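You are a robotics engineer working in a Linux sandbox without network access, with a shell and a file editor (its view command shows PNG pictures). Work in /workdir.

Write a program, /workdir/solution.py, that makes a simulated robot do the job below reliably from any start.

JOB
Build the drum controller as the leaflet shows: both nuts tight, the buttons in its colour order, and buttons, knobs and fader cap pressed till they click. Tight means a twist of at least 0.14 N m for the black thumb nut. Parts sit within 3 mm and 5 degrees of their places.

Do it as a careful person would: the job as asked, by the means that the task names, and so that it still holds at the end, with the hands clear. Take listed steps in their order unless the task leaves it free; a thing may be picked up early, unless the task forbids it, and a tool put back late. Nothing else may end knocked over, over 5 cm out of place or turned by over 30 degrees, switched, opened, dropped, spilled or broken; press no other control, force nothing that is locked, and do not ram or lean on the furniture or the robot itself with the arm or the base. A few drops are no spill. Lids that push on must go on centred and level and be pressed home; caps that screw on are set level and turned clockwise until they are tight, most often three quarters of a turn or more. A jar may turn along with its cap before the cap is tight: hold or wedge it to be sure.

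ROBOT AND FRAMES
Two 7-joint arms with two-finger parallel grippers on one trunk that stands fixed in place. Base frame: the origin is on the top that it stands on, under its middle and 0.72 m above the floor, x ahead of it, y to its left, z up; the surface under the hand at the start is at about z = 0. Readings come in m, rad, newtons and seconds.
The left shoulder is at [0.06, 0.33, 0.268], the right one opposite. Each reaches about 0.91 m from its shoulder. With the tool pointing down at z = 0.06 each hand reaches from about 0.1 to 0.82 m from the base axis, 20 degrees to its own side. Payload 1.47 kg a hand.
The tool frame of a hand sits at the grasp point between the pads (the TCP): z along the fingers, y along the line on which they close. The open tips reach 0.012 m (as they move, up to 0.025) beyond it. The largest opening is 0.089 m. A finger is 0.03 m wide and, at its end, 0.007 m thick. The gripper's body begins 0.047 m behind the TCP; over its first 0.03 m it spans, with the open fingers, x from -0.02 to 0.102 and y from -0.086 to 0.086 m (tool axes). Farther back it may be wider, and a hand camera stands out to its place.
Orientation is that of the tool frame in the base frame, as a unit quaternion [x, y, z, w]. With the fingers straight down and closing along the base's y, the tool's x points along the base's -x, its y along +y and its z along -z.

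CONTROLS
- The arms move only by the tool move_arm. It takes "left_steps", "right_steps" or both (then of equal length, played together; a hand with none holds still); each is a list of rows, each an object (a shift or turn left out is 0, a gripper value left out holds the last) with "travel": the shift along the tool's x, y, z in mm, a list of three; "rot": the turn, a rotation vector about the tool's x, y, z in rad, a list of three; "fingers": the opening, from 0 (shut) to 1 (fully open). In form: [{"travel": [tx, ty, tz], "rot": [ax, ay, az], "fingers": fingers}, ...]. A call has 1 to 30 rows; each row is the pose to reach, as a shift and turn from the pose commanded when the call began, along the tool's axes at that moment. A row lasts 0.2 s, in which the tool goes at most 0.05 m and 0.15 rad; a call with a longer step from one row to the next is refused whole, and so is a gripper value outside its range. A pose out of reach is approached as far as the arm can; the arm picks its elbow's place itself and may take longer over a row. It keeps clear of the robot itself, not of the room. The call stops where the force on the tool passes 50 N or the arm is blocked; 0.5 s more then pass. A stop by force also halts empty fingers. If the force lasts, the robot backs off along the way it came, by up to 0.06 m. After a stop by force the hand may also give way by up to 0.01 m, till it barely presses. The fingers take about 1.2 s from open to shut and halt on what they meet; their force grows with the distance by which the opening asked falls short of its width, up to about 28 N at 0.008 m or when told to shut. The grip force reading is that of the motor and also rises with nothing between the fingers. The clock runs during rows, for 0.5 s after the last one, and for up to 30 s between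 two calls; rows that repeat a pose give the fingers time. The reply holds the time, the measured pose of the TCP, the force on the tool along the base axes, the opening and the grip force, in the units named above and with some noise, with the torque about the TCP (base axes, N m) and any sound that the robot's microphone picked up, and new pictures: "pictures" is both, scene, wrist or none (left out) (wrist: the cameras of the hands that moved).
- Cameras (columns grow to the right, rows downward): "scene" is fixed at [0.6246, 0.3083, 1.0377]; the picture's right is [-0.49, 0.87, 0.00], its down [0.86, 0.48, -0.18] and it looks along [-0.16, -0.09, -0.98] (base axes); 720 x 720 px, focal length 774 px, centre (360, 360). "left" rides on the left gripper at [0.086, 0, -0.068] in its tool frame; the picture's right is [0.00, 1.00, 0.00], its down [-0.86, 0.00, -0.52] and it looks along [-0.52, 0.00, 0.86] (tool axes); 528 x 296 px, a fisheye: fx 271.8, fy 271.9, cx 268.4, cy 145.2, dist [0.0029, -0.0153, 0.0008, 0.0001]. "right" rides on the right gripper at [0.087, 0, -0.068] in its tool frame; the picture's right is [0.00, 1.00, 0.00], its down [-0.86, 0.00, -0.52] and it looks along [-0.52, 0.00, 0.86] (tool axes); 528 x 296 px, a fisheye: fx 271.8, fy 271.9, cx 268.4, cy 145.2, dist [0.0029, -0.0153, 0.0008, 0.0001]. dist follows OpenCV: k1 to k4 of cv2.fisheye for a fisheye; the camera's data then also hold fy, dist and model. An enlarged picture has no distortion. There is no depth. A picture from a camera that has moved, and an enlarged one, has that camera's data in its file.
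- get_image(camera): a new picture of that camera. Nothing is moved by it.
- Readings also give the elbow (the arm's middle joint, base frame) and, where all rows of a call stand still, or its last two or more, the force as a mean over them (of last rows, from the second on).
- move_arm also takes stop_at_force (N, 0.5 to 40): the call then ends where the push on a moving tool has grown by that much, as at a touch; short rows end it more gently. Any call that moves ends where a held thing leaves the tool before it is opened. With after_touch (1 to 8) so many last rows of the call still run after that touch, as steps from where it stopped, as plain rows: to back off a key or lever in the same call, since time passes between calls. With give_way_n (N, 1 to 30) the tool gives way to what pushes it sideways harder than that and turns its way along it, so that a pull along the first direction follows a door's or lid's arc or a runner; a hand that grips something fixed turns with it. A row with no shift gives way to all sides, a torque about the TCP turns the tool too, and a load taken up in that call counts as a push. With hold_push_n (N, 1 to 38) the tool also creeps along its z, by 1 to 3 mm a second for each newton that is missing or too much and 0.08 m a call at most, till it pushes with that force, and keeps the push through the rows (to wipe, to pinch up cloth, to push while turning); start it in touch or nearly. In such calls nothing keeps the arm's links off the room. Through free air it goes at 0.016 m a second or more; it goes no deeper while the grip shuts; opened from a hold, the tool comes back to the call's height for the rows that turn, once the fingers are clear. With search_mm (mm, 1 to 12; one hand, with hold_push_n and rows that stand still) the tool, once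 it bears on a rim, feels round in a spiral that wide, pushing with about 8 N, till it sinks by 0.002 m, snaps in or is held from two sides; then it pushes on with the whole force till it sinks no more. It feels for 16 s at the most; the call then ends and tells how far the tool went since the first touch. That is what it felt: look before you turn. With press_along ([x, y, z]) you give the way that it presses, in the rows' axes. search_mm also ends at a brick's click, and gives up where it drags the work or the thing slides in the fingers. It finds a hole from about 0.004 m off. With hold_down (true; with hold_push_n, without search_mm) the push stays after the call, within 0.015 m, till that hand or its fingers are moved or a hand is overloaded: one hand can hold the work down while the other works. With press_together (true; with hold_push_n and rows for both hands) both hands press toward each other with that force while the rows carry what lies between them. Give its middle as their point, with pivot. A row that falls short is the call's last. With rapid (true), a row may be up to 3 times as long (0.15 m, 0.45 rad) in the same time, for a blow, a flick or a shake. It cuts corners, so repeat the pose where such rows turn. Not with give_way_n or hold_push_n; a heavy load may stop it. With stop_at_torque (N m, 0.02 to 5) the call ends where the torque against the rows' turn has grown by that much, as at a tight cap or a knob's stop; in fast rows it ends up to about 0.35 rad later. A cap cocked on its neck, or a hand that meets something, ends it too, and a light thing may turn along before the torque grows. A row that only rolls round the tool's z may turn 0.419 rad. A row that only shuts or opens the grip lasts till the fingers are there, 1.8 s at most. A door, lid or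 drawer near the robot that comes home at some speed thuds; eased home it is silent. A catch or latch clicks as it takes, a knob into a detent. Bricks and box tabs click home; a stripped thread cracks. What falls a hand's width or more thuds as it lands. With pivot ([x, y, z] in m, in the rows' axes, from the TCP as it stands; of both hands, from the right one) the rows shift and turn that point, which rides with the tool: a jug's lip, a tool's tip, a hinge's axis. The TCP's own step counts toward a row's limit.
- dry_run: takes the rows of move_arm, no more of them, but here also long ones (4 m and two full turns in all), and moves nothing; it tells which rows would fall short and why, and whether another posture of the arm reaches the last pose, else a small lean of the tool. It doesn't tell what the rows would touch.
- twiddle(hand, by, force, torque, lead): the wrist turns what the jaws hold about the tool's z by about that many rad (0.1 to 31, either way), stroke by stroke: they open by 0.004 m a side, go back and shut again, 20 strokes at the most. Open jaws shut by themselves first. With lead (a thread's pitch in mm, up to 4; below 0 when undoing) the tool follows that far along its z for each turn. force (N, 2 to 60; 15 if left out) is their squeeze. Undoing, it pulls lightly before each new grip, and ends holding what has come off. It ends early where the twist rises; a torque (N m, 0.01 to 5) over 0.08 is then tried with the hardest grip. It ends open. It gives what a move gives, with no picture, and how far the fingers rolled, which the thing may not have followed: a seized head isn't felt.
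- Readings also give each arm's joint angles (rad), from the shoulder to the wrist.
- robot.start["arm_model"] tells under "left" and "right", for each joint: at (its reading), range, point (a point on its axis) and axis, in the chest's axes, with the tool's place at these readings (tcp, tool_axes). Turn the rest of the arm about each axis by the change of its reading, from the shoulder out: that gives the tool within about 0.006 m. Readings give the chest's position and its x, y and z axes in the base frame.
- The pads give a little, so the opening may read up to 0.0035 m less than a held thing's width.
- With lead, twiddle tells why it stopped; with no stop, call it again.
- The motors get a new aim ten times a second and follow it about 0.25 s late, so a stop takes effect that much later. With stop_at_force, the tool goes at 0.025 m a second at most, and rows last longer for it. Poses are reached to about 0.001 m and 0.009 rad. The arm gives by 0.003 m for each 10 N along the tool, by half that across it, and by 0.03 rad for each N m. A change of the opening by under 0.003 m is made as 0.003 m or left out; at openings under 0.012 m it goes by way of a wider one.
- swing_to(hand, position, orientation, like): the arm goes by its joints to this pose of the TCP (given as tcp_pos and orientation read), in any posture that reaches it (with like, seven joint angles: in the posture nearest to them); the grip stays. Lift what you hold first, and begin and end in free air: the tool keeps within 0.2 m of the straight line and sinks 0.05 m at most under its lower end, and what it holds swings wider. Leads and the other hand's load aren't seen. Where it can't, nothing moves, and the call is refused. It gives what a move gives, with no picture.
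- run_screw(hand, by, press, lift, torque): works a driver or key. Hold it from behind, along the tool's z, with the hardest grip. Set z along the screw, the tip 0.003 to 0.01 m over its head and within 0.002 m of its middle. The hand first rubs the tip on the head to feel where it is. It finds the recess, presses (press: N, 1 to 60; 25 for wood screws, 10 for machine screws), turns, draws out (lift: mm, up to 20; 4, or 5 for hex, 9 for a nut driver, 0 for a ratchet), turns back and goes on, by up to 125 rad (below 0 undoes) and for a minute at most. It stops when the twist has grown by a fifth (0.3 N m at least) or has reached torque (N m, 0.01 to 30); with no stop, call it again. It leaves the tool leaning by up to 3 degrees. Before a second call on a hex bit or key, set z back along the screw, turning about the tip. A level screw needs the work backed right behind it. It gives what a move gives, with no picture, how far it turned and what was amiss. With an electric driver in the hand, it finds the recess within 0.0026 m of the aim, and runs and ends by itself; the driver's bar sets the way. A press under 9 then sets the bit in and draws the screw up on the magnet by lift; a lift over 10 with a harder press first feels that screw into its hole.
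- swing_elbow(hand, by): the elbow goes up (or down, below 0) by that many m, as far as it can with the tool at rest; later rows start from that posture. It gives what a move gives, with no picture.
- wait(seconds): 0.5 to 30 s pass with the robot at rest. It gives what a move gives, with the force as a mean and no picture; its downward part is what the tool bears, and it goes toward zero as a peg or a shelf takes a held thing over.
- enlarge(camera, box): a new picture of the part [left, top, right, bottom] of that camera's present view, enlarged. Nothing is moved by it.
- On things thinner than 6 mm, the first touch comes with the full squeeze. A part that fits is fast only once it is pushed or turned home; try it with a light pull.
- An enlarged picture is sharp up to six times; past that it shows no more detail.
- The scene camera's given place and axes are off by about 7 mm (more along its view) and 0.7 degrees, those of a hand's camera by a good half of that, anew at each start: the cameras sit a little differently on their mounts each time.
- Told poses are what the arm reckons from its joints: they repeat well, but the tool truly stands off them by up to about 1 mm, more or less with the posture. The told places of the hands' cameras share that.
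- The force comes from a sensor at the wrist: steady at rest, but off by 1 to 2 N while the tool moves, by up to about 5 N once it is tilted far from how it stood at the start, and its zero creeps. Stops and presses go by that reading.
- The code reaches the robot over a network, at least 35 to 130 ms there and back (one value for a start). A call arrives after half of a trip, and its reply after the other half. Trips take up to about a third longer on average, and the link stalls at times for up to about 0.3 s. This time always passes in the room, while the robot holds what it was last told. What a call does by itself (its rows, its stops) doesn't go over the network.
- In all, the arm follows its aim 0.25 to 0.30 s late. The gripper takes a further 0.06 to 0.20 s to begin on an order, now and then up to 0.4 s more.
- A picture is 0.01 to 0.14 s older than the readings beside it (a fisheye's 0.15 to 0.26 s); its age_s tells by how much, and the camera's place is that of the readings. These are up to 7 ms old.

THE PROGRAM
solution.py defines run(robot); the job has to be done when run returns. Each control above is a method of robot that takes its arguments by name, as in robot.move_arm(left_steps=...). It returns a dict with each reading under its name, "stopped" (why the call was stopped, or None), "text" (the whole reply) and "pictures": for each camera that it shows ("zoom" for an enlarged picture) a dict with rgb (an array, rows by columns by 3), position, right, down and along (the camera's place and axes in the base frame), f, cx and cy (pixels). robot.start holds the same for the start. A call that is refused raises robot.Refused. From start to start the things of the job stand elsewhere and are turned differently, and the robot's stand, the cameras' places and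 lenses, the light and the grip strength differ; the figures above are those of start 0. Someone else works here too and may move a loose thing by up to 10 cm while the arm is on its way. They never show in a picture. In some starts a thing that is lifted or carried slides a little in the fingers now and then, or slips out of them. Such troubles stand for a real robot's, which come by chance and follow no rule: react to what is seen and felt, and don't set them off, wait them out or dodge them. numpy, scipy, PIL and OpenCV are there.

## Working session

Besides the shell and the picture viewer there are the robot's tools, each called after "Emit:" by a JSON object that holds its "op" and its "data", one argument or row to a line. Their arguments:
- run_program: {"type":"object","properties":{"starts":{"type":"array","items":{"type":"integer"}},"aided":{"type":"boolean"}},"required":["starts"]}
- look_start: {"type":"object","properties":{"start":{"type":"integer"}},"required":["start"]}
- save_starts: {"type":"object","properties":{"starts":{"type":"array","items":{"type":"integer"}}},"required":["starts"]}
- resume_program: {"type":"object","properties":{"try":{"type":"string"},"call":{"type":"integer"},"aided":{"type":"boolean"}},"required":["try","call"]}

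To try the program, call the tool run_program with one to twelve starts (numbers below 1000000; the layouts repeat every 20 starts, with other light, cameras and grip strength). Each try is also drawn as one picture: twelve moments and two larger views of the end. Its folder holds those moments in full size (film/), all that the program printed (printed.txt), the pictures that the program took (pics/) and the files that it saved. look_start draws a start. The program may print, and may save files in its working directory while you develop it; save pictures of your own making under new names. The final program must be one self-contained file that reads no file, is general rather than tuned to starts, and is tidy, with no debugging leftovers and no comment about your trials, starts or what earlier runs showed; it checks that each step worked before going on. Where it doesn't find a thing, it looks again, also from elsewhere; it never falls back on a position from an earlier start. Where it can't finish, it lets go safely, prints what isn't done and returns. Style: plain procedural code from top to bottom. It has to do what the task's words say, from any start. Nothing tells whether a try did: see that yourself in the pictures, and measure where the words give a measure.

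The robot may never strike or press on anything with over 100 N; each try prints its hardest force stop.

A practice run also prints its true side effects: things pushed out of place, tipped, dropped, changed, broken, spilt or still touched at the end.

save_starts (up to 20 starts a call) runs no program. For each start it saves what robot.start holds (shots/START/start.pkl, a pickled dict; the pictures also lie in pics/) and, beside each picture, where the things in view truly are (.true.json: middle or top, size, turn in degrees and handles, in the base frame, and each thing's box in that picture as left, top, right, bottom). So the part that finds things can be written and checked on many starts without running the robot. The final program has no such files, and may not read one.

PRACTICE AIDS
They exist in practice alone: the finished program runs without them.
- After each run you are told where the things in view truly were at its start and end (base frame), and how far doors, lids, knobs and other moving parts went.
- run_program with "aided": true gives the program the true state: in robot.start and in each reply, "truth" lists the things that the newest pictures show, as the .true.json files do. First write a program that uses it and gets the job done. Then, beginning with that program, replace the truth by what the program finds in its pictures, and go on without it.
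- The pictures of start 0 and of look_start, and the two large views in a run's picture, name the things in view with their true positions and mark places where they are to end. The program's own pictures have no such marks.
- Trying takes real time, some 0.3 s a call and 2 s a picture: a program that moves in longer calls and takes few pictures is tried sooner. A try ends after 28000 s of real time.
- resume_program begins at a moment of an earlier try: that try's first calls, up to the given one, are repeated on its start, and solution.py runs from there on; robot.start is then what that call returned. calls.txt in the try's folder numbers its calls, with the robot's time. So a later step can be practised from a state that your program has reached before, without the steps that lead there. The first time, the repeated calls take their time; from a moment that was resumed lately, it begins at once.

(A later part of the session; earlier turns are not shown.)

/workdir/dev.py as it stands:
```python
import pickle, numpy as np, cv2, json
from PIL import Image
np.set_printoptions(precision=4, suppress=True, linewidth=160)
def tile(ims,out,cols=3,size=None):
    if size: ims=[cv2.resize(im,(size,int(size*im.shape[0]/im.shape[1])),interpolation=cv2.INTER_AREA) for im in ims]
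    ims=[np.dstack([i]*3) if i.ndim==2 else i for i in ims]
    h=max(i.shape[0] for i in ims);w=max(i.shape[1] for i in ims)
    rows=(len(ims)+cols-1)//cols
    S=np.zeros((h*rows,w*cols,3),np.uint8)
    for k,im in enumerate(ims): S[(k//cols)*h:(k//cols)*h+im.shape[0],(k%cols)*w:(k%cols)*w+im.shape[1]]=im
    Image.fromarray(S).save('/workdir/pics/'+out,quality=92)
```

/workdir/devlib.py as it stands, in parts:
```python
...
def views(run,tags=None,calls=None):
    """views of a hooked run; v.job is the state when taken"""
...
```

```bash
cd /workdir && cat src/75_grasp.py src/80_stock.py src/82_handling.py
```

```text
# ---------------------------------------------------------------- planning grasps

def turn_onto(start, goal, short=0.0):
    """The least turn from one direction to another, stopping short by an angle."""
    angle = np.arccos(np.clip(start @ goal, -1, 1))
    return turn(*unit(np.cross(start, goal)) * (angle - short))


def shortfall(room, wanted):
    return np.clip(1 - room / wanted, 0, None) ** 2


def rate_tools(job, tools, width, without):
    """Postures and costs for tool poses close to things, the cost infinite where one won't do."""
    solids = obstacles(job, without)
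    near = solids_near(solids, tools[:, :3, 3].mean(0), 0.3 + np.ptp(tools[:, :3, 3], axis=0).max())
    room = hand_room(near, tools, width)
    joints, costs = np.zeros((len(tools), 7)), np.full(len(tools), np.inf)
    free = room > 2 * MM
    if free.any():
        joints[free], costs[free] = postures(job, tools[free], solids)
    return joints, costs + 3 * shortfall(room, 0.012)


def finger_cost(job, tools, width, without):
    near = solids_near(obstacles(job, without), tools[:, :3, 3].mean(0), 0.08 + np.ptp(tools[:, :3, 3], axis=0).max())
    room = np.minimum(finger_room(near, tools, width), finger_room(near, tools, width + SPARE_OPENING))
    return np.where(room > MM, 3 * shortfall(room, 4 * MM), np.inf)


def grip_from_above(shape, yaw):
    """The tool's pose in the frame of a part that it holds from above."""
    height, width = shape.grip
    return shift(z=height) @ hand_down(yaw) @ shift(z=-fingertip(width))


def plan_grasp(job, part):
    """A grasp from straight above on an upright part, or None."""
    if tilt_of(part.pose) > DEG:
        return None
    width = part.shape.grip[1]
    tools = np.array([part.pose @ grip_from_above(part.shape, yaw)
                      for yaw in angles(2 if part.shape is CAP else 36)])
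    joints, costs = rate_tools(job, tools, width + SPARE_OPENING, part)
    costs += finger_cost(job, tools, width, part)
    best = costs.argmin()
    if np.isfinite(costs[best]):
        return SimpleNamespace(tool=tools[best], joints=joints[best], width=width, cost=costs[best])
    return None


def closing_lines(part):
    """The near-level directions along which the jaws can close on a part, each with the width
    there and points, midway between the jaws, at which the pads would bear."""
    shape, axes = part.shape, part.pose[:3, :3]
    heights = np.linspace(*shape.waist, 5)
    if shape is CAP:
        lines = [(side * axes[:, 1], 0.022, [(x, 0, z) for x in (-0.0065, 0, 0.0065) for z in heights])
                 for side in (-1, 1)]
        lines += [(side * axes[:, 0], 0.014, [(0, y, z) for y in (-0.0105, 0, 0.0105) for z in heights])
                  for side in (-1, 1)]
    else:
        level = unit(np.cross(UP, axes[:, 2] + 1e-6 * axes[:, 0]))
        lines = [(placed(turn(*angle * axes[:, 2]), level), 2 * shape.corners[:, 0].max(), np.outer(heights, UP))
                 for angle in angles(24)]
    end_face = at_height(length(shape.pieces[0][:, :2]).min() * circle(12), shape.height / 2)
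    lines += [(side * axes[:, 2], shape.height, end_face) for side in (-1, 1) if shape is not CAP]
    return [(line, width, placed(part.pose, points)) for line, width, points in lines if abs(line[2]) < 0.55]


def righting_turns(part, line):
    """The turns after which a part may be let go, each with a cost. A part that lies may be left
    to tip the last of the way, and one on its head is first laid on its side. Where there is
    no room for either, it is moved as it is."""
    axis, tilt = part.pose[:3, 2], tilt_of(part.pose)
    if tilt < 55 * DEG:
        return [(turn_onto(axis, UP), 0)]
    turns = [(np.eye(4), 60 if part.moved else 15)]
    if abs(line @ axis) > 0.5:
        return turns
    if tilt < 125 * DEG:
        return turns + [(turn_onto(axis, UP, short * DEG), (short / 15) ** 2) for short in (0, 10, 15, 20)]
    return turns + [(turn_onto(side * unit(np.cross(line, axis)), UP, short * DEG), (short / 8) ** 2)
                    for side in (-1, 1) for short in (0, 8)]


def lean_cost(tool):
    lean = np.pi - tilt_of(tool)
    return lean ** 2 + (max(lean - 52 * DEG, 0) / (8 * DEG)) ** 2


def plan_moves(job, part):
    """Ways to take a part at any lean and to set it down the right way up, the best first."""
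    leaning = []
    for line, width, points in closing_lines(part):
        down = unit(line * line[2] - UP)
        upright = pose_of(points.mean(0), np.transpose([np.cross(line, down), line, down]))
        leaning += [(upright @ turn(y=lean * DEG) @ shift(z=-fingertip(width)), width, points)
                    for lean in range(-40, 61, 5)]
    joints, reach_costs = rate_tools(job, np.array([tool for tool, _, _ in leaning]), 0.035, part)
    offsets = np.array([shift(x * MM, 0, z * MM) for x in range(-10, 11, 2) for z in range(-4, 9)])
    moves = []
    for i in np.flatnonzero(np.isfinite(reach_costs)):
        tool, width, points = leaning[i]
        tools = tool @ offsets
        on_pad = carried(inverse(tools), points)
        inside = np.minimum(fingertip(width) - on_pad[..., 2], 0.015 - np.abs(on_pad[..., 0]))
        tools, inside = tools[inside.max(1) > 2.5 * MM], inside[inside.max(1) > 2.5 * MM]
        costs = (reach_costs[i] + lean_cost(tool) + 12 * shortfall(inside.max(1), 6 * MM)
                 + 2 * shortfall(np.clip(inside, 0, 6 * MM).mean(1), 6 * MM))
        fingers = np.vstack([finger_points(width)[:36], finger_points(width + SPARE_OPENING)[:36]])
        balls = hand_balls(width + SPARE_OPENING)
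        for righting, tipping in righting_turns(part, tool[:3, 1]):
            foot = placed(righting @ part.pose, part.shape.corners)[:, 2].min()
            lowest = np.minimum(carried(righting @ tools, fingers)[..., 2].min(1) - 1.2 * MM,
                                (carried(righting @ tools, balls[:, :3])[..., 2] - balls[:, 3]).min(1) - 8 * MM)
            drops = np.maximum(foot - lowest, 0)
            totals = costs + tipping + (drops / (3 * MM)) ** 2 + lean_cost(righting @ tool)
            if (drops < 7 * MM).any():
                moves.append(SimpleNamespace(tools=tools[drops < 7 * MM], costs=totals[drops < 7 * MM],
                                             drops=drops[drops < 7 * MM], righting=righting,
                                             joints=joints[i], width=width))
    chosen = []
    for move in sorted(moves, key=lambda move: move.costs.min()):
        if sum(other.cost < move.costs.min() for other in chosen) >= 6:
            break
        costs = move.costs + finger_cost(job, move.tools, move.width, part)
        best = costs.argmin()
        move.tool, move.drop, move.cost = move.tools[best], move.drops[best], costs[best]
        if np.isfinite(move.cost):
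            chosen.append(move)
    return sorted(chosen, key=lambda move: move.cost)


def free_spots(job, part):
    """Places on the board, in easy reach, with the most room around them."""
    spots = grid_on(job.board, np.subtract(BOARD_HALF, 0.045), 0.015).reshape(-1, 3)
    reach = length((spots - job.arm.point[0])[:, :2])
    spots = spots[(reach > 0.27) & (reach < 0.62)]
    solids = large_solids(job) + rail_solids(job) + part_solids(other for other in job.parts if other is not part)
    room = clearance(solids, spots + 0.012 * UP)
    chosen = []
    while len(chosen) < 10 and room.max() > 0.03:
        chosen.append((spots[room.argmax()], room.max()))
        room[length(spots - chosen[-1][0]) < 0.025] = 0
    return chosen


def plan_setting_down(job, part, move):
    """Where and how turned the tool lets go of a part that it moves, or None."""
    pose = move.righting @ part.pose
    foot = placed(pose, part.shape.corners)[:, 2].min()
    tool = shift(*-placed(pose, part.shape.middle)[:2], move.drop - foot) @ move.righting @ move.tool
    spots = free_spots(job, part)
    if not spots:
        return None
    tools = np.array([turned for spot, _ in spots for turned in shift(*spot) @ all_round(tool, 18)])
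    joints, costs = rate_tools(job, tools, move.width + SPARE_OPENING, part)
    costs += finger_cost(job, tools, move.width, part)
    costs += np.repeat([8 * shortfall(room, 0.07) for _, room in spots], 18)
    best = costs.argmin()
    if np.isfinite(costs[best]):
        return SimpleNamespace(tool=tools[best], joints=joints[best], cost=costs[best])
    return None


# ---------------------------------------------------------------- taking stock

def locate_board(job):
    """Finds the board in the fixed camera's picture, with the arm elsewhere if need be."""
    for bearing in (None, 45 * DEG, -20 * DEG):
        if bearing is not None:
            travel(job, shift(*job.arm.point[0, :2]) @ turn(z=bearing) @ shift(0.3, 0, 0.42) @ hand_down(0))
        job.board = find_board(scene_view(job))
        if job.board is not None:
            job.leaflet = leaflet_solid(job.board @ shift(0, 0.16, -BOARD_TOP), -0.45, 0.35)
            return
    raise Trouble("the work board was not found")


def locate_case(job):
    for x in (0.03, -0.1, 0.15):
        point = placed(job.board, (x, 0, 0))
        look_down_at(job, point, 0.33)
        job.case = find_case(hand_view(job, point, 0.17), point)[0]
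        if job.case is not None:
            return
    raise Trouble("the case was not found")


def survey(job, stations):
    """Views from high over these places on the board."""
    views = []
    for point in placed(job.board, at_height(stations, 0)):
        try:
            look_down_at(job, point, 0.3)
        except Trouble:
            continue
        views.append(hand_view(job, point, 0.16))
    return views


def look_closely(job, part, earlier):
    """A close view of a part: the first from above, further ones from well apart."""
    point = middle_of(part)
    tools = looking_poses(job, point, 0.17, angles(18), np.radians([40, 25, 10, -5, -20, -35]))
    sides = unit(carried(tools, job.mount[None, :3, 3])[:, 0] - point)
    lines = point + sides[:, None] * np.linspace(0.015, 0.1, 12)[:, None]
    penalties = 6 * shortfall(clearance(obstacles(job, part), lines).min(1), 0.012)
    if earlier:
        before = unit(np.array([view.pose[:3, 3] for view in earlier]) - point)
        penalties += 8 * shortfall(np.arccos(np.clip(sides @ before.T, -1, 1)).min(1), 50 * DEG) - sides[:, 2]
        if len(earlier) > 1:
            penalties -= 3 * np.abs(sides @ part.pose[:3, 2])
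    else:
        penalties -= 4 * sides[:, 2]
    go_to_best(job, tools, penalties)
    return hand_view(job, point, 0.04)


def inspect(job, part):
    """Learns from close by what a part is and how it lies, or strikes it off the list."""
    views = []
    try:
        while len(views) < (2 if tilt_of(part.pose) < DEG else 3):
            views.append(look_closely(job, part, views))
            if len(views) > 1:
                vars(part).update(vars(identify(job, views, part.colour, middle_of(part))[0]))
    except Trouble:
        part.score = 0
    job.parts = distinct([other for other in job.parts if other is not part or part.score > 0.42])
    return views


def take_stock(job, views):
    """Lists the loose parts anew. Those that are known well and still there need no close look."""
    sightings = distinct([part for view in views for part in spot_parts(job, view)])
    known = [part for part in job.parts if part.exact]
    job.parts = [next((part for part in known if part.colour == sighting.colour
                       and length(middle_of(part) - middle_of(sighting)) < 4 * MM), sighting)
                 for sighting in sightings]
    for part in sorted(job.parts, key=lambda part: middle_of(part) @ job.board[:3, 0]):
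        if not part.exact:
            inspect(job, part)


def locate_plate(job, around):
    """Finds the loose face plate from above."""
    look_down_at(job, around, 0.3)
    view = hand_view(job, around, 0.16)
    plate = search_plate(view, around, 0.11, yaw_of(job.board) + np.radians(np.arange(-30, 31, 1.5)))
    plate, share = fit_plate([view], plate)
    if share < 0.6:
        raise Trouble("the face plate was not found")
    job.plate = plate


def look_around(job):
    park_right_arm(job)
    locate_board(job)
    locate_case(job)
    calibrate_camera(job)
    views = survey(job, STATIONS)
    job.board_rgb = board_colour(views, job.board)
    job.board = fit_board(views, job.board)[0]
    job.leaflet = find_leaflet(job, views) or job.leaflet
    locate_plate(job, placed(job.board, (np.mean(RAILS_X), 0.025, RAIL_TOP + PLATE_THICK - BOARD_TOP)))
    take_stock(job, views)


# ---------------------------------------------------------------- taking and moving parts

def shut_on(job, width):
    set_fingers(job, 0)
    if abs(opening(job) - width) > 3.5 * MM:
        raise Trouble("the fingers did not shut on the thing")
    job.grip_width = opening(job)


def check_grip(job):
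    if abs(opening(job) - job.grip_width) > 3 * MM:
        raise Trouble("the thing slipped in the fingers")


def way_up(tool):
    """The direction nearest to upward in which the open jaws pass by what stands between them."""
    return unit(UP - tool[:3, 1] * tool[2, 1])


def pick_up(job, part, grasp):
    """Takes a part with a planned grasp, after a last look from just above it."""
    above = shift(*0.035 * way_up(grasp.tool))
    set_fingers(job, grasp.width + SPARE_OPENING)
    travel(job, above @ grasp.tool, solve_joints(job.arm, (above @ grasp.tool)[None], grasp.joints[None], 10)[0][0])
    rest(job)
    view = hand_view(job, middle_of(part), 0.04)
    leeway = LEVEL * [1, 1, 0, 0, 0, part.shape is CAP and tilt_of(part.pose) < DEG]
    pose = fit_part(shade_sights(job, [view]), part.shape, part.pose, leeway, (2, 1.5, 1, 0.7))
    score = match_outline(edge_sights(job, [view], part.colour, middle_of(part)), part.shape, pose)[0]
    part.exact = False
    if score < 0.35 or length(pose[:3, 3] - part.pose[:3, 3]) > 4 * MM:
        raise Trouble(f"the {part.shape.name} is no longer where it was")
    tool = pose @ inverse(part.pose) @ grasp.tool
    part.pose = pose
    if glide(job, tool, 5 * MM, touch=5):
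        raise Trouble(f"the fingers met something beside the {part.shape.name}")
    shut_on(job, grasp.width)
    in_tool = inverse(tool_pose(job)) @ pose
    off_middle = (inverse(tool_pose(job)) @ tool)[1, 3]
    job.held, job.in_tool = part, shift(y=-off_middle) @ in_tool
    job.parts = [other for other in job.parts if other is not part]
    glide(job, above @ job.aim, 8 * MM)
    check_grip(job)


def carry(job, goal, joints):
    """Carries the held part to a tool pose, in a posture near the given one."""
    travel(job, goal, solve_joints(job.arm, goal[None], joints[None], 10)[0][0],
           placed(job.in_tool, job.held.shape.corners[::3]))
    rest(job)
    check_grip(job)


def held_pose(job):
    return tool_pose(job) @ job.in_tool


def look_in_hand(job):
    """Measures how the held part sits between the fingers."""
    part = job.held
    view = hand_view(job, placed(held_pose(job), part.shape.middle), 0.035)
    view.pose = job.mount @ job.correction
    job.in_tool = fit_part(shade_sights(job, [view]), part.shape, job.in_tool, IN_FINGERS, (2, 1.5, 1, 0.7))
    return view


def let_go(job, height=0.04):
    """Opens the fingers a little and draws them up and away."""
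    set_fingers(job, opening(job) + SPARE_OPENING)
    job.held = None
    glide(job, shift(*height * way_up(job.aim)) @ job.aim, 8 * MM)


def set_down(job, place):
    """Lowers the held part to a planned tool pose, lets go, and looks how it then lies."""
    part = job.held
    carry(job, shift(z=0.03) @ place.tool, place.joints)
    glide(job, shift(z=6 * MM) @ place.tool, 5 * MM, touch=4)
    glide(job, place.tool, MM, touch=3)
    part.pose, part.moved = held_pose(job), True
    job.parts.append(part)
    let_go(job)
    inspect(job, part)


def put_aside(job):
    """Sets the held part down on a free place."""
    part = job.held
    part.pose = held_pose(job)
    move = SimpleNamespace(tool=tool_pose(job), width=opening(job), drop=0.0, righting=np.eye(4))
    place = plan_setting_down(job, part, move)
    if place is None:
        raise Trouble(f"there is no place to set the {part.shape.name} down")
    set_down(job, place)


def stand_in_reach(job, part):
    """Moves a part that can't be taken from above to a free place, upright if that can be."""
    plans = [(move, plan_setting_down(job, part, move)) for move in plan_moves(job, part)[:6]]
    plans = [(move, place) for move, place in plans if place is not None]
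    if not plans:
        raise Trouble(f"no grasp reaches the {part.shape.name}")
    move, place = min(plans, key=lambda plan: plan[0].cost + plan[1].cost)
    pick_up(job, part, move)
    set_down(job, place)


def kinds_of(parts):
    return Counter((part.colour, part.shape.name) for part in parts)


def choose_part(job, colour, shape):
    """A loose part of this kind whose pose is known well. Looks again while any is missing."""
    for stations in (None, STATIONS, OTHER_STATIONS):
        if stations is not None:
            set_fingers(job, FULL_OPENING)
            take_stock(job, survey(job, stations))
        for part in [part for part in job.parts if not part.exact]:
            inspect(job, part)
        if not kinds_of(PLACES) - kinds_of(job.parts + job.fitted):
            break
    parts = [part for part in job.parts if part.colour == colour and part.shape is shape]
    if not parts:
        raise Trouble(f"no {colour} {shape.name} was found")
    return min(parts, key=lambda part: tilt_of(part.pose) - part.score)


def fetch(job, colour, shape):
    """Ends with a part of this kind held upright from above."""
    for _ in range(6):
        part = choose_part(job, colour, shape)
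        grasp = plan_grasp(job, part)
        if grasp is not None:
            pick_up(job, part, grasp)
            return
        stand_in_reach(job, part)
    raise Trouble(f"the {shape.name} would not stand upright")
```

```bash
cd /workdir && cat src/85_steps.py src/90_run.py exp/hooks.py exp/quick.py devlib.py
```

```text
# ---------------------------------------------------------------- the face plate

def look_at_held_plate(job, grip):
    """The pose of the plate in the hand, given the tool's last known pose in its frame."""
    plate = tool_pose(job) @ inverse(grip)
    view = hand_view(job, placed(tool_pose(job), (0.02, 0, 0.03)) + 0.3 * (plate[:3, 3] - tool_pose(job)[:3, 3]), 0.07)
    plate, share = fit_plate([view], plate, HELD_PLATE, (3, 2, 2, 1, 0.7, 0.7))
    if share < 0.45:
        raise Trouble("the face plate was not seen well in the hand")
    return plate


def take_plate(job):
    """Lifts the plate by a handle. Gives the tool's pose in the frame of the plate."""
    grips = np.array([shift(x, y, 0.005) @ hand_down(yaw) @ shift(z=-fingertip(HANDLE_WIDTH))
                      for x in (HANDLE_X, -HANDLE_X) for y, yaw in ((-0.003, np.pi / 2), (-0.003, -np.pi / 2))])
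    joints, costs = rate_tools(job, shift(z=0.04) @ job.plate @ grips, 0.03, None)
    costs += rate_tools(job, shift(z=0.04) @ job.case @ grips, 0.03, None)[1] + [0, 1, 0, 1]
    if not np.isfinite(costs.min()):
        raise Trouble("no handle of the face plate is in reach")
    grip = grips[costs.argmin()]
    set_fingers(job, 0.03)
    travel(job, shift(z=0.04) @ job.plate @ grip, joints[costs.argmin()])
    rest(job)
    view = hand_view(job, placed(job.plate, grip[:3, 3] * [0.7, 0, 0]), 0.08)
    plate, share = fit_plate([view], job.plate)
    if share < 0.45:
        raise Trouble("the face plate is no longer where it was")
    job.plate = plate
    if glide(job, plate @ grip, 5 * MM, touch=6):
        raise Trouble("the fingers met something beside the handle")
    shut_on(job, HANDLE_WIDTH)
    glide(job, shift(z=0.05) @ job.aim, 8 * MM)
    rest(job)
    check_grip(job)
    job.plate = None
    return inverse(look_at_held_plate(job, grip)) @ tool_pose(job)


def lay_plate(job):
    """Lays the face plate on the case, over its studs and shafts."""
    grip = take_plate(job)
    corners = at_height(rectangle_edge(PLATE_HALF, 0.01)[0], -PLATE_THICK)
    hover = job.case @ shift(z=0.022)
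    travel(job, shift(z=0.015) @ hover @ grip, load=placed(inverse(grip), corners))
    studs = at_height(STUDS, 0)
    for _ in range(6):
        rest(job)
        check_grip(job)
        plate = look_at_held_plate(job, grip)
        grip = inverse(plate) @ tool_pose(job)
        if length((placed(plate, studs) - placed(hover, studs)) * [1, 1, 0.5]).max() < 0.5 * MM:
            break
        glide(job, hover @ inverse(plate) @ job.aim, 4 * MM, touch=6)
    glide(job, shift(z=-0.021) @ job.aim, 2 * MM, touch=6)
    rest(job)
    job.plate = look_at_held_plate(job, grip)
    if placed(job.plate, studs)[:, 2].max() > PLATE_TOP + 5 * MM:
        raise Trouble("the face plate did not go over the studs")
    let_go(job, 0.05)
    job.plate = job.case @ shift(z=PLATE_THICK)
    look_at_work(job)


# ---------------------------------------------------------------- fitting the small parts

def move_work(job, plate):
    """Notes that the plate, and with it the case and what is fitted, stands at this pose."""
    for part in job.fitted:
        part.pose = plate @ inverse(job.plate) @ part.pose
    job.plate, job.case = plate, plate @ shift(z=-PLATE_THICK)


def refit_work(job, view):
    """Corrects the pose of the work from a view. Tells whether it showed where expected."""
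    parts = list(job.fitted)
    if job.held is not None:
        parts.append(SimpleNamespace(shape=job.held.shape, pose=held_pose(job)))
    view = without_solids(view, part_solids(parts) + pin_solids(job.case))
    plate, share = fit_plate([view], shift(z=PLATE_TOP - job.plate[2, 3]) @ job.plate, NEAR_LEVEL)
    if share > 0.5:
        move_work(job, plate)
    return share > 0.5


def look_at_work(job):
    look_down_at(job, job.plate[:3, 3], 0.27)
    view = hand_view(job, job.plate[:3, 3], 0.14)
    if not refit_work(job, view):
        move_work(job, search_plate(view, job.plate[:3, 3], 0.11, yaw_of(job.plate) + np.radians(np.arange(-45, 46, 1.5))))
        if not refit_work(job, view):
            raise Trouble("the face plate was not seen on the case")
    return view


def height_over_plate(job):
    return held_pose(job)[2, 3] - job.plate[2, 3]


def line_up(job, spot):
    """Brings the held part just over its spot on the plate."""
    shape = job.held.shape
    turns = np.array(all_round(np.eye(4), 2 if shape is CAP else 36))
    tools = job.plate @ shift(*spot, shape.seat + MM) @ turns @ inverse(job.in_tool)
    joints, costs = rate_tools(job, tools, opening(job) + SPARE_OPENING, None)
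    costs += finger_cost(job, tools, opening(job), None)
    costs += 10 * length((carried(tools, np.array([[0.01, 0, 0]]))[:, 0] - job.plate[:3, 3])[:, :2])
    if not np.isfinite(costs.min()):
        raise Trouble(f"the place of the {shape.name} is out of reach")
    over = shift(*spot, shape.mouth + 3 * MM) @ turns[costs.argmin()]
    carry(job, shift(z=0.02) @ job.plate @ over @ inverse(job.in_tool), joints[costs.argmin()])
    look_in_hand(job)
    if not refit_work(job, hand_view(job, placed(tool_pose(job), (0.01, 0, 0.06)), 0.08)):
        raise Trouble("the case is no longer where it was")
    if glide(job, job.plate @ over @ inverse(job.in_tool), 4 * MM, touch=4):
        raise Trouble(f"the {shape.name} met something over its place")
    rest(job, 0.5)


def push(job, force, rolls=(0,) * 6, **manner):
    """Pushes along the tool with a force while the tool rolls through these angles."""
    command(job, "move_arm", left_steps=[{"rot": [0, 0, roll]} for roll in rolls], hold_push_n=force, **manner)
    job.aim = tool_pose(job)


def set_in(job, spot):
    """Lowers the held part into its hole or onto its pin. Where it bears on the rim, it is
    twisted to and fro, and failing that it feels for its way."""
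    shape = job.held.shape
    line_up(job, spot)
    glide(job, shift(z=shape.seat - height_over_plate(job)) @ job.aim, 1.5 * MM, touch=3)
    twist = (0.04 if shape is CAP else 0.22) * np.sin(np.r_[0, angles(14), 0])
    for force, manner in ((6, {"rolls": twist.tolist(), "give_way_n": 1}), (10, {"search_mm": 4})):
        if height_over_plate(job) > shape.rest + 2 * MM:
            push(job, force, **manner)
            push(job, 1)
    check_grip(job)
    if height_over_plate(job) > shape.rest + 2 * MM:
        raise Trouble(f"the {shape.name} did not go in")


def screw_tight(job):
    for _ in range(6):
        reply = command(job, "twiddle", hand="left", by=31, torque=0.2, lead=1.0)
        job.aim = tool_pose(job)
        if reply["stopped"]:
            break
    job.held = None
    glide(job, shift(z=0.04) @ job.aim, 8 * MM)
    if "rose to the torque" not in str(reply["stopped"]):
        raise Trouble("the thumb nut did not get tight")


def press_home(job, part):
    """Presses on a part's top with the shut fingers until it clicks."""
    top = placed(part.pose, (0, 0, part.shape.height + 4 * MM))
    tool = shift(*top) @ hand_down(yaw_of(job.aim)) @ shift(z=-fingertip(0))
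    set_fingers(job, 0)
    glide(job, tool, 5 * MM, touch=4)
    for force in (8, 20, 30, 38, 38):
        if "snap" not in job.sounds:
            push(job, force, give_way_n=3)
    push(job, 1, give_way_n=1)
    glide(job, shift(z=0.03) @ tool, 8 * MM)
    if "snap" not in job.sounds:
        raise Trouble(f"the {part.shape.name} did not click")


def fit_small_part(job, place):
    fetch(job, place.colour, place.shape)
    part = job.held
    job.sounds = ""
    set_in(job, place.spot)
    part.pose = job.plate @ shift(*place.spot, place.shape.seat)
    job.fitted.append(part)
    if place.shape is NUT:
        screw_tight(job)
    else:
        let_go(job, 0.025)
        press_home(job, part)


def recover(job):
    """After a mishap: frees the hand and looks how the work stands."""
    job.aim = tool_pose(job)
    if job.held is not None and opening(job) > 5 * MM:
        glide(job, shift(z=0.03) @ job.aim, 4 * MM, touch=6)
        put_aside(job)
    else:
        let_go(job)
    if job.plate is not None and job.plate[2, 3] > CASE_TOP:
        look_at_work(job)


# ---------------------------------------------------------------- the job

BUTTON_COLOURS = ("blue", "green", "green", "white", "red", "red", "yellow", "white")
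PLACES = [SimpleNamespace(shape=shape, colour=colour, spot=spot)
          for shape, colours, spots in ((NUT, ["black"] * 2, STUDS), (BUTTON, BUTTON_COLOURS, BUTTON_HOLES),
                                        (KNOB, ["orange"] * 2, SHAFTS), (CAP, ["black"], [LEVER]))
          for colour, spot in zip(colours, spots)]


def new_job(robot):
    job = SimpleNamespace(robot=robot, reading=robot.start, sounds="", arm=read_arm(robot.start, "left"),
                          correction=np.eye(4), board=None, leaflet=None, case=None, plate=None,
                          parts=[], fitted=[], held=None)
    job.aim = tool_pose(job)
    job.mount = inverse(job.aim) @ camera_pose(robot.start["pictures"]["left"])
    return job


def persist(job, step, *details):
    """Does a step, and after a mishap does it anew, a few times at most."""
    for attempt in range(4):
        try:
            if attempt > 0:
                recover(job)
            step(job, *details)
            return True
        except Trouble as trouble:
            print(f"Mishap: {trouble}.")
    return False


def run(robot):
    job = new_job(robot)
    look_around(job)
    lay_plate(job)
    for place in PLACES:
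        persist(job, fit_small_part, place)
    set_fingers(job, FULL_OPENING)
    look_at_work(job)




# ---- dev hooks
import pickle, time, sys, traceback
np.set_printoptions(precision=2,suppress=True,linewidth=200)
LOG=open('log.txt','w'); DATA=[]; DEV=SimpleNamespace(truth=[],calls=0,job=None,t0=time.time(),depth=0)
def log(*a):
    print('%4d %6.1f'%(DEV.calls,DEV.job.reading['time_s'] if DEV.job else 0),' '*DEV.depth,*a,file=LOG); LOG.flush()
def pack(v,tag,**k):
    return dict(told=v.told,pose=v.pose,focal=v.focal,centre=v.centre,jpg=cv2.imencode('.jpg',v.rgb.astype(np.uint8),[1,97,cv2.IMWRITE_JPEG_SAMPLING_FACTOR,cv2.IMWRITE_JPEG_SAMPLING_FACTOR_444])[1],hid=cv2.imencode('.png',v.hidden.astype(np.uint8))[1],tag=tag,**k)
def plain(p): return None if p is None else dict(vars(p),shape=p.shape.name)
def state(job):
    S={k:v for k,v in vars(job).items() if k not in('robot','reading','parts','fitted','held','views')}
    S.update(parts=[plain(p) for p in job.parts],fitted=[plain(p) for p in job.fitted],held=plain(job.held)); return S
class Spy:
    def __init__(s,r): s.r=r; s.start=r.start; s.Refused=r.Refused
    def __getattr__(s,n):
        def f(**k):
            DEV.calls+=1
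            try: R=getattr(s.r,n)(**k)
            except s.r.Refused as e: log('REFUSED',n,e); raise
            if R.get('truth') and R.get('pictures'): DEV.truth=R['truth']
            if R.get('stopped') or R.get('heard') or 'hold_push_n' in k or n=='twiddle':
                log('*',n,{a:b for a,b in k.items() if a in('hold_push_n','search_mm','stop_at_force')},'tcp',np.array(R['left_tcp_pos'])*1e3,'F',R.get('left_wrist_force'),'w',R.get('left_width'),R.get('fingers rolled',''),R.get('heard',''),str(R.get('stopped') or '')[:110].replace('the force on the tool changed by as much as was asked; the commanded pose now lies on the row\'s line, as far a','touch'))
            return R
        return f
def near_truth(p):
    L=[t for t in DEV.truth if t['size'][0]<0.05 and length(np.array(t['centre'])-p)<0.04]
    if not L: return ''
    t=min(L,key=lambda t:length(np.array(t['centre'])-p)); return '[%s e%s t%d]'%(t['name'],(p-t['centre'])*1e3,t['tilt'])
def desc(p): return '%s %s %s t%d s%.2f %s'%(p.colour,p.shape.name,(middle_of(p)*1e3).round(),tilt_of(p.pose)/DEG,p.score,near_truth(middle_of(p)))
def six(e): return '%s %s'%(e[:3,3]*1e3,rotation_vector(e[:3,:3])/DEG)
def wrap(name,before=None,after=None):
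    if name not in globals(): return
    f=globals()[name]
    def g(*a,**k):
        m=before(*a,**k) if before else None
        if isinstance(m,str): log(name,m)
        DEV.depth+=1
        try: r=f(*a,**k)
        except Trouble as e:
            if not hasattr(e,'told'): e.told=1; log('!! TROUBLE in',name,':',e)
            raise
        finally: DEV.depth-=1
        if after:
            t=after(r,m,*a,**k)
            if t is not None: log(name,'->',t)
        return r
    globals()[name]=g
_hand_view=hand_view
def hand_view(job,point,radius):
    v=_hand_view(job,point,radius)
    DATA.append(pack(v,sys._getframe(1).f_code.co_name,call=DEV.calls,tool=tool_pose(job),width=opening(job),truth=DEV.truth,point=np.array(point),state=pickle.dumps(state(job)))); return v
_new_job=new_job
def new_job(robot):
    DEV.job=_new_job(robot); return DEV.job
wrap('fit_plate',None,lambda r,m,v,p,*a,**k:'%.2f %s'%(r[1],six(inverse(p)@r[0])))
wrap('inspect',lambda j,p:[p.score],lambda r,m,j,p:'(%.2f) '%m[0]+desc(p))
wrap('take_stock',lambda *a:'',lambda r,m,j,*a:'%d parts'%len(j.parts))
wrap('pick_up',lambda j,p,g:desc(p)+' lean %.0f w%.0f cost %.1f drop %.1f right %.0f'%(180-tilt_of(g.tool)/DEG,g.width*1e3,g.cost,getattr(g,'drop',0)*1e3,length(rotation_vector(getattr(g,'righting',np.eye(4))[:3,:3]))/DEG),lambda r,m,j,*a:'w %.1f'%(opening(j)*1e3))
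wrap('look_in_hand',lambda j,*a:[j.in_tool@shift(*j.held.shape.middle)],lambda r,m,j,*a:'%s %s %s'%(((j.in_tool@shift(*j.held.shape.middle))-m[0])[:3,3]*1e3,rotation_vector(j.in_tool[:3,:3]@m[0][:3,:3].T)/DEG,near_truth(placed(held_pose(j),j.held.shape.middle))))
wrap('settle_on',None,lambda r,m,j,g:'%s left %s'%(g[:3,3]*1e3,(tool_pose(j)-g)[:3,3]*1e3))
wrap('set_in',lambda *a:'',lambda r,m,j,s,*a:'foot off %s'%((placed(inverse(j.plate),held_pose(j)[:3,3])-[*s,0])*1e3))
wrap('fit_small_part',lambda j,p,*a:'======== %s %s %s real %.0f'%(p.colour,p.shape.name,p.spot*1e3,time.time()-DEV.t0))
for n in 'recover put_aside look_around lay_plate take_plate set_down stand_in_reach screw_tight press_home calibrate_camera look_at_work locate_plate'.split(): wrap(n,lambda *a,**k:'')
_match=match_outline
def match_outline(*a):
    r=_match(*a); who=sys._getframe(1).f_code.co_name
    if who not in('identify','resting_poses','<listcomp>','<lambda>','<genexpr>'): log('score in',who,'%.2f'%r.max())
    return r
_run=run
def run(robot):
    try: _run(Spy(robot))
    except Exception: log(traceback.format_exc()); print(traceback.format_exc()[-600:])
    finally:
        log('END real %.0f'%(time.time()-DEV.t0)); pickle.dump(dict(views=DATA,truth=robot.start.get('truth')),open('data.pkl','wb'))

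def quick_start(job,plate=True):
    T=job.robot.start['truth']
    park_right_arm(job); locate_board(job); locate_case(job); calibrate_camera(job)
    pl=[t for t in T if t['name']=='face plate'][0]
    job.board=level_pose(*pl['centre'][:2],0.009,pl['yaw']*DEG)@shift(0.217,-0.025)
    job.board_rgb=board_colour([hand_view(job,job.case[:3,3],0.2)],job.board)
    job.plate=level_pose(*pl['centre'][:2],0.026,pl['yaw']*DEG)
    L=[t for t in T if t['name']=='leaflet'][0]; job.leaflet=leaflet_solid(level_pose(*L['centre'][:2],0,L['yaw']*DEG)@shift(y=-0.1),-0.24,0.24)
    for t in T:
        if t['size'][0]>0.05: continue
        col=t['name'].split()[0].replace('fader','black'); sh=[x for x in SHAPES[col] if x.name in t['name']][0]
        job.parts.append(SimpleNamespace(colour=col,shape=sh,pose=level_pose(*t['centre'][:2],round(t['foot_top_z'][0]/0.009)*0.009,t['yaw']*DEG),score=1,moved=False,exact=t['tilt']<3))
import glob,time
from dev import *
for f in sorted(glob.glob('/workdir/src/*.py')): exec(compile(open(f).read(),f,'exec'))
def unpack(d):
    v=SimpleNamespace(**d); v.rgb=d['rgb'].astype(np.float32); v.hidden=np.unpackbits(d['hidden'])[:v.rgb.shape[0]*v.rgb.shape[1]].reshape(v.rgb.shape[:2])>0
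    return v
def load(path):
    D=pickle.load(open(path,'rb')); D['views']=[unpack(d) for d in D['views']]; return SimpleNamespace(**D)
def ruled(v,pose,half,res,tick=0.005,gain=1.0):
    """picture on plane z=0 of pose with mm grid"""
    g=grid_on(pose,half,res)[::-1]
    im=np.clip(np.nan_to_num(sample(v.rgb,project(v,g)))*gain,0,255).astype(np.uint8).copy()
    h,w=im.shape[:2]; ov=im.copy()
    for k in range(-int(half[0]/tick),int(half[0]/tick)+1):
        u=int(round(w//2+k*tick/res)); cv2.line(ov,(u,0),(u,h),(0,255,255) if k else (255,0,255),1); cv2.putText(im,'%g'%(k*tick*1e3),(u+2,10),0,0.35,(255,255,0))
    for k in range(-int(half[1]/tick),int(half[1]/tick)+1):
        u=int(round(h//2-k*tick/res)); cv2.line(ov,(0,u),(w,u),(0,255,255) if k else (255,0,255),1); cv2.putText(im,'%g'%(k*tick*1e3),(2,u-2),0,0.35,(255,255,0))
    return cv2.addWeighted(im,0.7,ov,0.3,0)
def facing(v,p):
    """vertical plane through p facing the camera"""
    d=unit((v.pose[:3,3]-p)*[1,1,0]); return pose_of(p,np.stack([np.cross(UP,d),UP,d],1))
COL={'red':(255,0,0),'yellow':(230,200,0),'white':(255,255,255),'blue':(0,80,255),'green':(0,200,0),'orange':(255,130,0),'black':(255,0,255),'board':(20,50,60),'wood':(80,60,30),'floor':(90,90,90)}
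def paint(M):
    im=np.zeros(M['red'].shape+(3,),np.uint8)
    for k in M: im[M[k]]=COL[k]
    return im
def true_board(T):
    pl=[t for t in T if t['name']=='face plate'][0]
    return level_pose(*pl['centre'][:2],0.009,pl['yaw']*DEG)@shift(0.218,-0.023)
def fake_job(D=None,s=0):
    start=pickle.load(open(f'/workdir/shots/{s%20}/start.pkl','rb'))
    job=new_job(SimpleNamespace(start=start))
    if D is not None:
        job.board=D.rough; job.case=D.case; job.correction=D.correction
        job.board_rgb=board_colour([v for v in D.views if v.tag=='survey'],job.board)
    return job
def datasets():
    for f in sorted(glob.glob('/workdir/runs/012_*/data.pkl')):
        s=int(f.split('start')[1].split('/')[0]); D=load(f); yield s,D,fake_job(D,s)
def truth_job(s):
    T=json.load(open(glob.glob(f'/workdir/shots/{s}/pics/*scene*.true.json')[0]))['things']
    job=fake_job(None,s); pl=[t for t in T if t['name']=='face plate'][0]
    job.board=level_pose(*pl['centre'][:2],0.009,pl['yaw']*DEG)@shift(0.217,-0.025)
    c=T[0]; job.case=level_pose(*c['centre'][:2],CASE_TOP,c['yaw']*DEG); job.plate=job.case@shift(z=0.003)
    L=[t for t in T if t['name']=='leaflet'][0]; job.leaflet=leaflet_solid(level_pose(*L['centre'][:2],0,L['yaw']*DEG)@shift(y=-0.1),-0.24,0.24)
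    known={}
    for x in pickle.load(open('/workdir/exp/inst.pkl','rb')):
        if x[0]%20==s: known[tuple(x[1]['centre'])]=x[3]
    for t in T:
        if t['size'][0]>0.05: continue
        col=t['name'].split()[0].replace('fader','black'); sh=[x for x in SHAPES[col] if x.name in t['name']][0]
        if t['tilt']<3: pose=level_pose(*t['centre'][:2],round(t['foot_top_z'][0]/0.009)*0.009,t['yaw']*DEG)
        else:
            if tuple(t['centre']) in known: R=pose_of(axes=known[tuple(t['centre'])][:3,:3])
            else:
                b=placed(inverse(job.board),t['centre']); out=job.board[:3,0] if b[0]>0.35 else -job.board[:3,1]
                R=max([turn(z=t['yaw']*DEG)@turn(x=k*t['tilt']*DEG) for k in(-1,1)],key=lambda R:R[:3,2]@out)
            pose=shift(*t['centre'])@R@shift(*-sh.middle); pose=shift(z=-placed(pose,sh.corners)[:,2].min())@pose
        job.parts.append(SimpleNamespace(colour=col,shape=sh,pose=pose,score=1,moved=False,exact=True))
    return job,T
def revive(S,s=0):
    job=fake_job(None,s); by={x.name:x for x in(BUTTON,NUT,KNOB,CAP)}
    mk=lambda d:None if d is None else SimpleNamespace(**dict(d,shape=by[d['shape']]))
    vars(job).update(S); job.parts=[mk(d) for d in S['parts']]; job.fitted=[mk(d) for d in S['fitted']]; job.held=mk(S['held']); return job
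def views(run,tags=None,calls=None):
    """views of a hooked run; v.job is the state when taken"""
    f=glob.glob(f'/workdir/runs/{run}/data.pkl')
    for f in sorted(f):
        s=int(f.split('start')[1].split('/')[0].split('_')[0])
        for d in pickle.load(open(f,'rb'))['views']:
            if (tags and d['tag'] not in tags) or (calls and d['call'] not in calls): continue
            v=SimpleNamespace(**d); v.rgb=cv2.imdecode(d['jpg'],1).astype(np.float32); v.hidden=cv2.imdecode(d['hid'],0)>0; v.run=f.split('/')[-2]
            v.job=revive(pickle.loads(d['state']),s); v.job.reading=dict(v.job.reading,left_tcp_pos=v.tool[:3,3],left_orientation=Rotation.from_matrix(v.tool[:3,:3]).as_quat(),left_width=v.width)
            yield v
def drawn(v,pts,centre,half,size=500,gain=1.0):
    """crop of view around 3D centre (half in m) with 3D points marked"""
    h=half*pixels_per_metre(v,centre); c=project(v,centre); k=size/2/h
    im=cv2.warpAffine(np.clip(v.rgb*gain,0,255).astype(np.uint8),np.array([[k,0,size/2-k*c[0]],[0,k,size/2-k*c[1]]]),(size,size),flags=cv2.INTER_CUBIC)
    for P,col in zip(pts,[(0,255,0),(255,0,255),(255,255,0)]):
        for u in project(v,P): cv2.circle(im,tuple(int(x) for x in np.clip((u-c)*k+size/2,-1e4,1e4).round()),1,col,-1)
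    return im
def part_pts(v,shape,pose): return np.vstack([silhouette(shape)(v,pose)[0],placed(pose,at_height(shape.top[0],shape.height))])
```

```bash
cd /workdir && sed -i "s/t\['size'\]\[0\]<0.05 and length/t.get('size',[1])[0]<0.05 and length/" exp/hooks.py && sed -i "s/if t\['size'\]\[0\]>0.05/if t.get('size',[1])[0]>0.05/" exp/quick.py devlib.py && grep -n "lay_plate" -A 25 runs/018_start45/log.txt | cut -c1-200; for s in 42 44 47 48; do echo == $s; grep -B8 Traceback runs/018_start$s/log.txt | cut -c1-170; done; tail -qn1 runs/018_start*/log.txt
```

```text
20: 150  219.7  lay_plate 
21- 150  219.7   take_plate 
22- 154  226.3    fit_plate -> 1.00 [-0.1   0.31  0.  ] [0.   0.   0.01]
23- 159  234.7    fit_plate -> 0.92 [-0.46 -0.18 -2.09] [-0.22 -1.    0.29]
24- 162  238.7   fit_plate -> 0.98 [-0.16 -0.39 -0.26] [-0.04 -0.21  0.02]
25- 165  241.9   fit_plate -> 0.45 [ 0.2  -0.05 -1.96] [-0.97 -0.45  0.  ]
26: 165  241.9   !! TROUBLE in lay_plate : the face plate was not seen well in the hand
27- 165  241.9  Traceback (most recent call last):
28-  File "solution.py", line 1887, in run
29-    try: _run(Spy(robot))
30-         ~~~~^^^^^^^^^^^^
31-  File "solution.py", line 1808, in run
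32:    lay_plate(job)
33-    ~~~~~~~~~^^^^^
34-  File "solution.py", line 1854, in g
35-    try: r=f(*a,**k)
36-           ~^^^^^^^^
37:  File "solution.py", line 1629, in lay_plate
38-    plate = look_at_held_plate(job, grip)
39-  File "solution.py", line 1588, in look_at_held_plate
40-    raise Trouble("the face plate was not seen well in the hand")
41-<run_path>.Trouble: the face plate was not seen well in the hand
42-
43- 165  241.9  END real 293
== 42
 122  185.2    inspect -> (0.92) red button [264. 234.  24.] t0 s0.84 [red drum button e[0.1  0.12 0.3 ] t0]
 132  200.4    inspect -> (0.34) white button [268. 361.  22.] t86 s0.11 [orange encoder knob e[4.77 5.72 3.78] t0]
 140  213.2    inspect -> (0.62) orange knob [263. 355.  18.] t0 s0.78 [orange encoder knob e[-0.16 -0.3  -0.45] t0]
 149  228.1    inspect -> (0.42) black fader cap [242. 401.   8.] t86 s0.12 
 155  235.5    inspect -> (0.92) green button [221. 300.  24.] t0 s0.86 [green drum button e[0.51 0.08 0.3 ] t0]
 166  250.4    inspect -> (0.59) black thumb nut [149. 245.  11.] t89 s0.71 [black thumb nut e[-0.35 -0.21 -0.1 ] t90]
 170  255.1     REFUSED swing_to it found no way there; nothing moved
 176  262.6     REFUSED swing_to it found no way there; nothing moved
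 179  265.6  Traceback (most recent call last):
== 44
 101  143.2    inspect -> (0.81) green button [403. 431.  13.] t81 s0.79 [green drum button e[ 0.02 -0.25 -0.57] t82]
 113  160.2    inspect -> (0.30) white button [369.   9.  15.] t9 s0.03 
 120  171.7    inspect -> (0.73) yellow button [321. 356.  24.] t0 s0.81 [yellow drum button e[ 0.45 -0.67  0.3 ] t0]
 129  186.1    inspect -> (0.61) blue button [313. 419.  13.] t82 s0.63 [blue drum button e[ 0.32 -0.34 -0.69] t82]
 136  197.8    inspect -> (0.62) black fader cap [318. 122.  16.] t0 s0.73 [fader cap e[ 0.34 -0.54 -0.5 ] t0]
 143  209.5    inspect -> (0.82) black thumb nut [245. 387.  16.] t0 s0.79 [black thumb nut e[-0.04  0.35 -0.03] t0]
 149  220.8    inspect -> (0.89) white button [237. 242.  24.] t0 s0.84 [white drum button e[ 0.03 -0.09  0.3 ] t0]
 155  227.5    inspect -> (0.69) orange knob [214. 330.  18.] t0 s0.76 [orange encoder knob e[ 0.24  0.64 -0.45] t0]
 162  236.0  Traceback (most recent call last):
== 47
  89  130.0    inspect -> (0.89) white button [468. 383.  24.] t0 s0.74 [white drum button e[ 0.21 -0.61  0.3 ] t0]
  98  143.4    inspect -> (0.67) green button [409. 409.  14.] t81 s0.81 [green drum button e[ 0.23 -0.19 -0.4 ] t81]
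 104  151.7    inspect -> (0.65) black fader cap [354.  96.  16.] t0 s0.75 [fader cap e[ 0.32 -0.66 -0.5 ] t0]
 111  162.3    inspect -> (0.81) black thumb nut [315. 254.  16.] t0 s0.74 [black thumb nut e[ 0.55 -0.52 -0.03] t0]
 117  172.8    inspect -> (0.89) red button [318. 206.  24.] t0 s0.87 [red drum button e[-0.44 -0.39  0.3 ] t0]
 123  183.5    inspect -> (0.90) blue button [292. 296.  24.] t0 s0.67 [blue drum button e[-0.42 -0.37  0.3 ] t0]
 129  194.9    inspect -> (0.84) yellow button [251. 354.  24.] t0 s0.78 [yellow drum button e[-0.16  0.2   0.3 ] t0]
 135  205.9    inspect -> (0.76) orange knob [238. 170.  18.] t0 s0.79 [orange encoder knob e[-0.45  0.41 -0.45] t0]
 142  214.4  Traceback (most recent call last):
== 48
 636 1265.8   take_stock 
 646 1289.4    inspect -> (0.32) black fader cap [854.  91.  14.] t152 s0.27 
 655 1308.2    inspect -> (0.34) black fader cap [861. 141.  14.] t152 s0.31 
 668 1332.0    inspect -> (0.38) black fader cap [721. 162.  16.] t91 s0.31 
 678 1346.8    inspect -> (0.34) white button [482. -67.  15.] t87 s0.10 
 685 1357.7    inspect -> (0.77) orange knob [392. 196.  18.] t0 s0.72 [orange encoder knob e[-0.26 -0.44 -0.45] t0]
 694 1373.3    inspect -> (0.32) white button [270. -26.   8.] t89 s0.19 
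 704 1388.5    inspect -> (0.39) black thumb nut [305. 384.  11.] t85 s0.10 
 714 1401.8  Traceback (most recent call last):
 579 1144.4  END real 1934
 659 1325.6  END real 2189
 179  265.6  END real 320
 868 1638.1  END real 2575
 162  236.0  END real 281
 165  241.9  END real 293
 654 1290.2  END real 2082
 142  214.4  END real 253
 714 1401.8  END real 2157
 624 1327.7  END real 2272
```

```bash
cd /workdir && cat > /tmp/a.py <<'E'
import sys; sys.path.insert(0,'/workdir')
from devlib import *
ims=[]
for v in views('018_start45',['look_at_held_plate','take_plate']):
    print(v.call,v.width,[ (t['centre'],t['tilt'],t['yaw']) for t in v.truth if t['name'] in('face plate',) or 'case' in t['name']], v.tool[:3,3])
    ims.append(v.rgb.astype(np.uint8))
tile(ims,'p45.png',4,480)
E
python3 /tmp/a.py; grep -n "TROUBLE\|=====\|pick_up [a-z]\|recover\|take_stock\|REFUSED" runs/018_start43/log.txt | cut -c1-200
```

```text
154 0.0295 [([0.492, 0.161, 0.035], 0, 177.0), ([0.753, 0.15, 0.038], 0, 177.0)] [0.655  0.1573 0.0964]
159 0.0079 [([0.492, 0.161, 0.035], 0, 177.0), ([0.754, 0.15, 0.086], 1, 178.0)] [0.6553 0.1578 0.1063]
162 0.0079 [([0.492, 0.161, 0.035], 0, 177.0), ([0.492, 0.162, 0.094], 0, 178.0)] [0.3921 0.1693 0.1125]
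165 0.0083 [([0.492, 0.161, 0.035], 0, 177.0), ([0.492, 0.163, 0.073], 3, 178.0)] [0.3922 0.1698 0.0969]
5:  55   72.7   take_stock 
28: 230  343.8   take_stock -> 12 parts
41: 260  383.6  fit_small_part ======== black thumb nut [-99.  48.] real 474
42: 286  415.0   take_stock 
55: 413  632.7   take_stock -> 13 parts
56: 413  632.7   pick_up black thumb nut [335. 265.  16.] t0 s0.73 [black thumb nut e[ 0.05 -0.36 -0.03] t0] lean 0 w22 cost 0.2 drop 0.0 right 0
70: 435  810.5  fit_small_part ======== black thumb nut [99. 48.] real 1136
72: 435  810.5    pick_up black thumb nut [193. 220.   7.] t0 s0.51 [black thumb nut e[-0.18 -0.08 -0.03] t0] lean 25 w22 cost 0.9 drop 0.0 right 0
77: 456  843.1   pick_up black thumb nut [314.  97.  16.] t0 s0.66 [black thumb nut e[-0.15 -0.14 -0.03] t0] lean 0 w22 cost 0.0 drop 0.0 right 0
93: 478 1034.1  fit_small_part ======== blue button [-63.  -2.] real 1555
94: 478 1034.1   pick_up blue button [577. 253.  24.] t0 s0.72 [blue drum button e[ 0.24 -0.01  0.3 ] t0] lean 0 w23 cost 0.0 drop 0.0 right 0
106: 503 1071.1  fit_small_part ======== green button [-21.  -2.] real 1619
107: 503 1071.1   pick_up green button [273. 183.  24.] t0 s0.87 [green drum button e[-0.11  0.18  0.3 ] t0] lean 0 w23 cost 0.5 drop 0.0 right 0
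120: 527 1107.1  fit_small_part ======== green button [21. -2.] real 1685
121: 527 1107.1   pick_up green button [624. 239.  24.] t0 s0.82 [green drum button e[-0.56 -0.84  0.3 ] t0] lean 0 w23 cost 0.0 drop 0.0 right 0
136: 554 1146.5  fit_small_part ======== white button [63. -2.] real 1758
138: 554 1146.5    pick_up white button [231. 275.  24.] t0 s0.65 [white drum button e[0.01 0.05 0.3 ] t0] lean 25 w29 cost 0.4 drop 0.0 right 0
143: 574 1179.5   pick_up white button [349. 274.  24.] t0 s0.70 [white drum button e[ 0.42 -1.01  0.3 ] t0] lean 0 w23 cost 0.1 drop 0.0 right 0
158: 601 1218.9  fit_small_part ======== red button [-63. -44.] real 1875
160: 601 1218.9    pick_up red button [864. 198.  24.] t0 s0.88 [red drum button e[ 0.13 -0.99  0.3 ] t0] lean 25 w29 cost 0.6 drop 0.0 right 0
165: 622 1254.5   pick_up red button [296.  70.  24.] t0 s0.89 [red drum button e[-0.27 -0.34  0.3 ] t0] lean 0 w23 cost 0.0 drop 0.0 right 0
180: 648 1294.0  fit_small_part ======== red button [-21. -44.] real 2002
181: 648 1294.0   pick_up red button [479. 254.  24.] t0 s0.79 [red drum button e[-0.36 -0.11  0.3 ] t0] lean 0 w23 cost 0.0 drop 0.0 right 0
194: 672 1330.4  fit_small_part ======== yellow button [ 21. -44.] real 2070
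196: 672 1330.4    pick_up yellow button [218. 129.  24.] t0 s0.84 [yellow drum button e[-0.19 -0.23  0.3 ] t0] lean 10 w29 cost 0.1 drop 0.0 right 0
201: 692 1364.3   pick_up yellow button [255. 119.  24.] t0 s0.84 [yellow drum button e[ 0.16 -0.69  0.3 ] t0] lean 0 w23 cost 0.2 drop 0.0 right 0
216: 719 1405.9  fit_small_part ======== white button [ 63. -44.] real 2193
217: 719 1405.9   pick_up white button [752. 244.  24.] t0 s0.60 [white drum button e[ 0.31 -0.23  0.3 ] t0] lean 0 w23 cost 0.0 drop 0.0 right 0
232: 746 1446.1  fit_small_part ======== orange knob [-60.  48.] real 2270
234: 746 1446.1    pick_up orange knob [270. 320.  18.] t0 s0.85 [orange encoder knob e[-0.24  0.19 -0.45] t0] lean 20 w20 cost 0.8 drop 0.0 right 0
239: 766 1479.2   pick_up orange knob [374. 182.  18.] t0 s0.81 [orange encoder knob e[ 0.21 -0.22 -0.45] t0] lean 0 w20 cost 0.0 drop 0.0 right 0
253: 791 1517.4  fit_small_part ======== orange knob [-18.  48.] real 2381
254: 791 1517.4   pick_up orange knob [303. 129.  18.] t0 s0.69 [orange encoder knob e[ 0.6  -0.27 -0.45] t0] lean 0 w20 cost 0.0 drop 0.0 right 0
268: 817 1556.3  fit_small_part ======== black fader cap [42. 48.] real 2452
270: 817 1556.3    pick_up black fader cap [442.  29.  16.] t0 s0.59 [fader cap e[-0.2  -0.62 -0.5 ] t0] lean 5 w22 cost 1.0 drop 0.0 right 0
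275: 838 1593.2   pick_up black fader cap [250.  74.  16.] t0 s0.67 [fader cap e[ 0.39 -0.86 -0.5 ] t0] lean 0 w22 cost 0.2 drop 0.0 right 0
```

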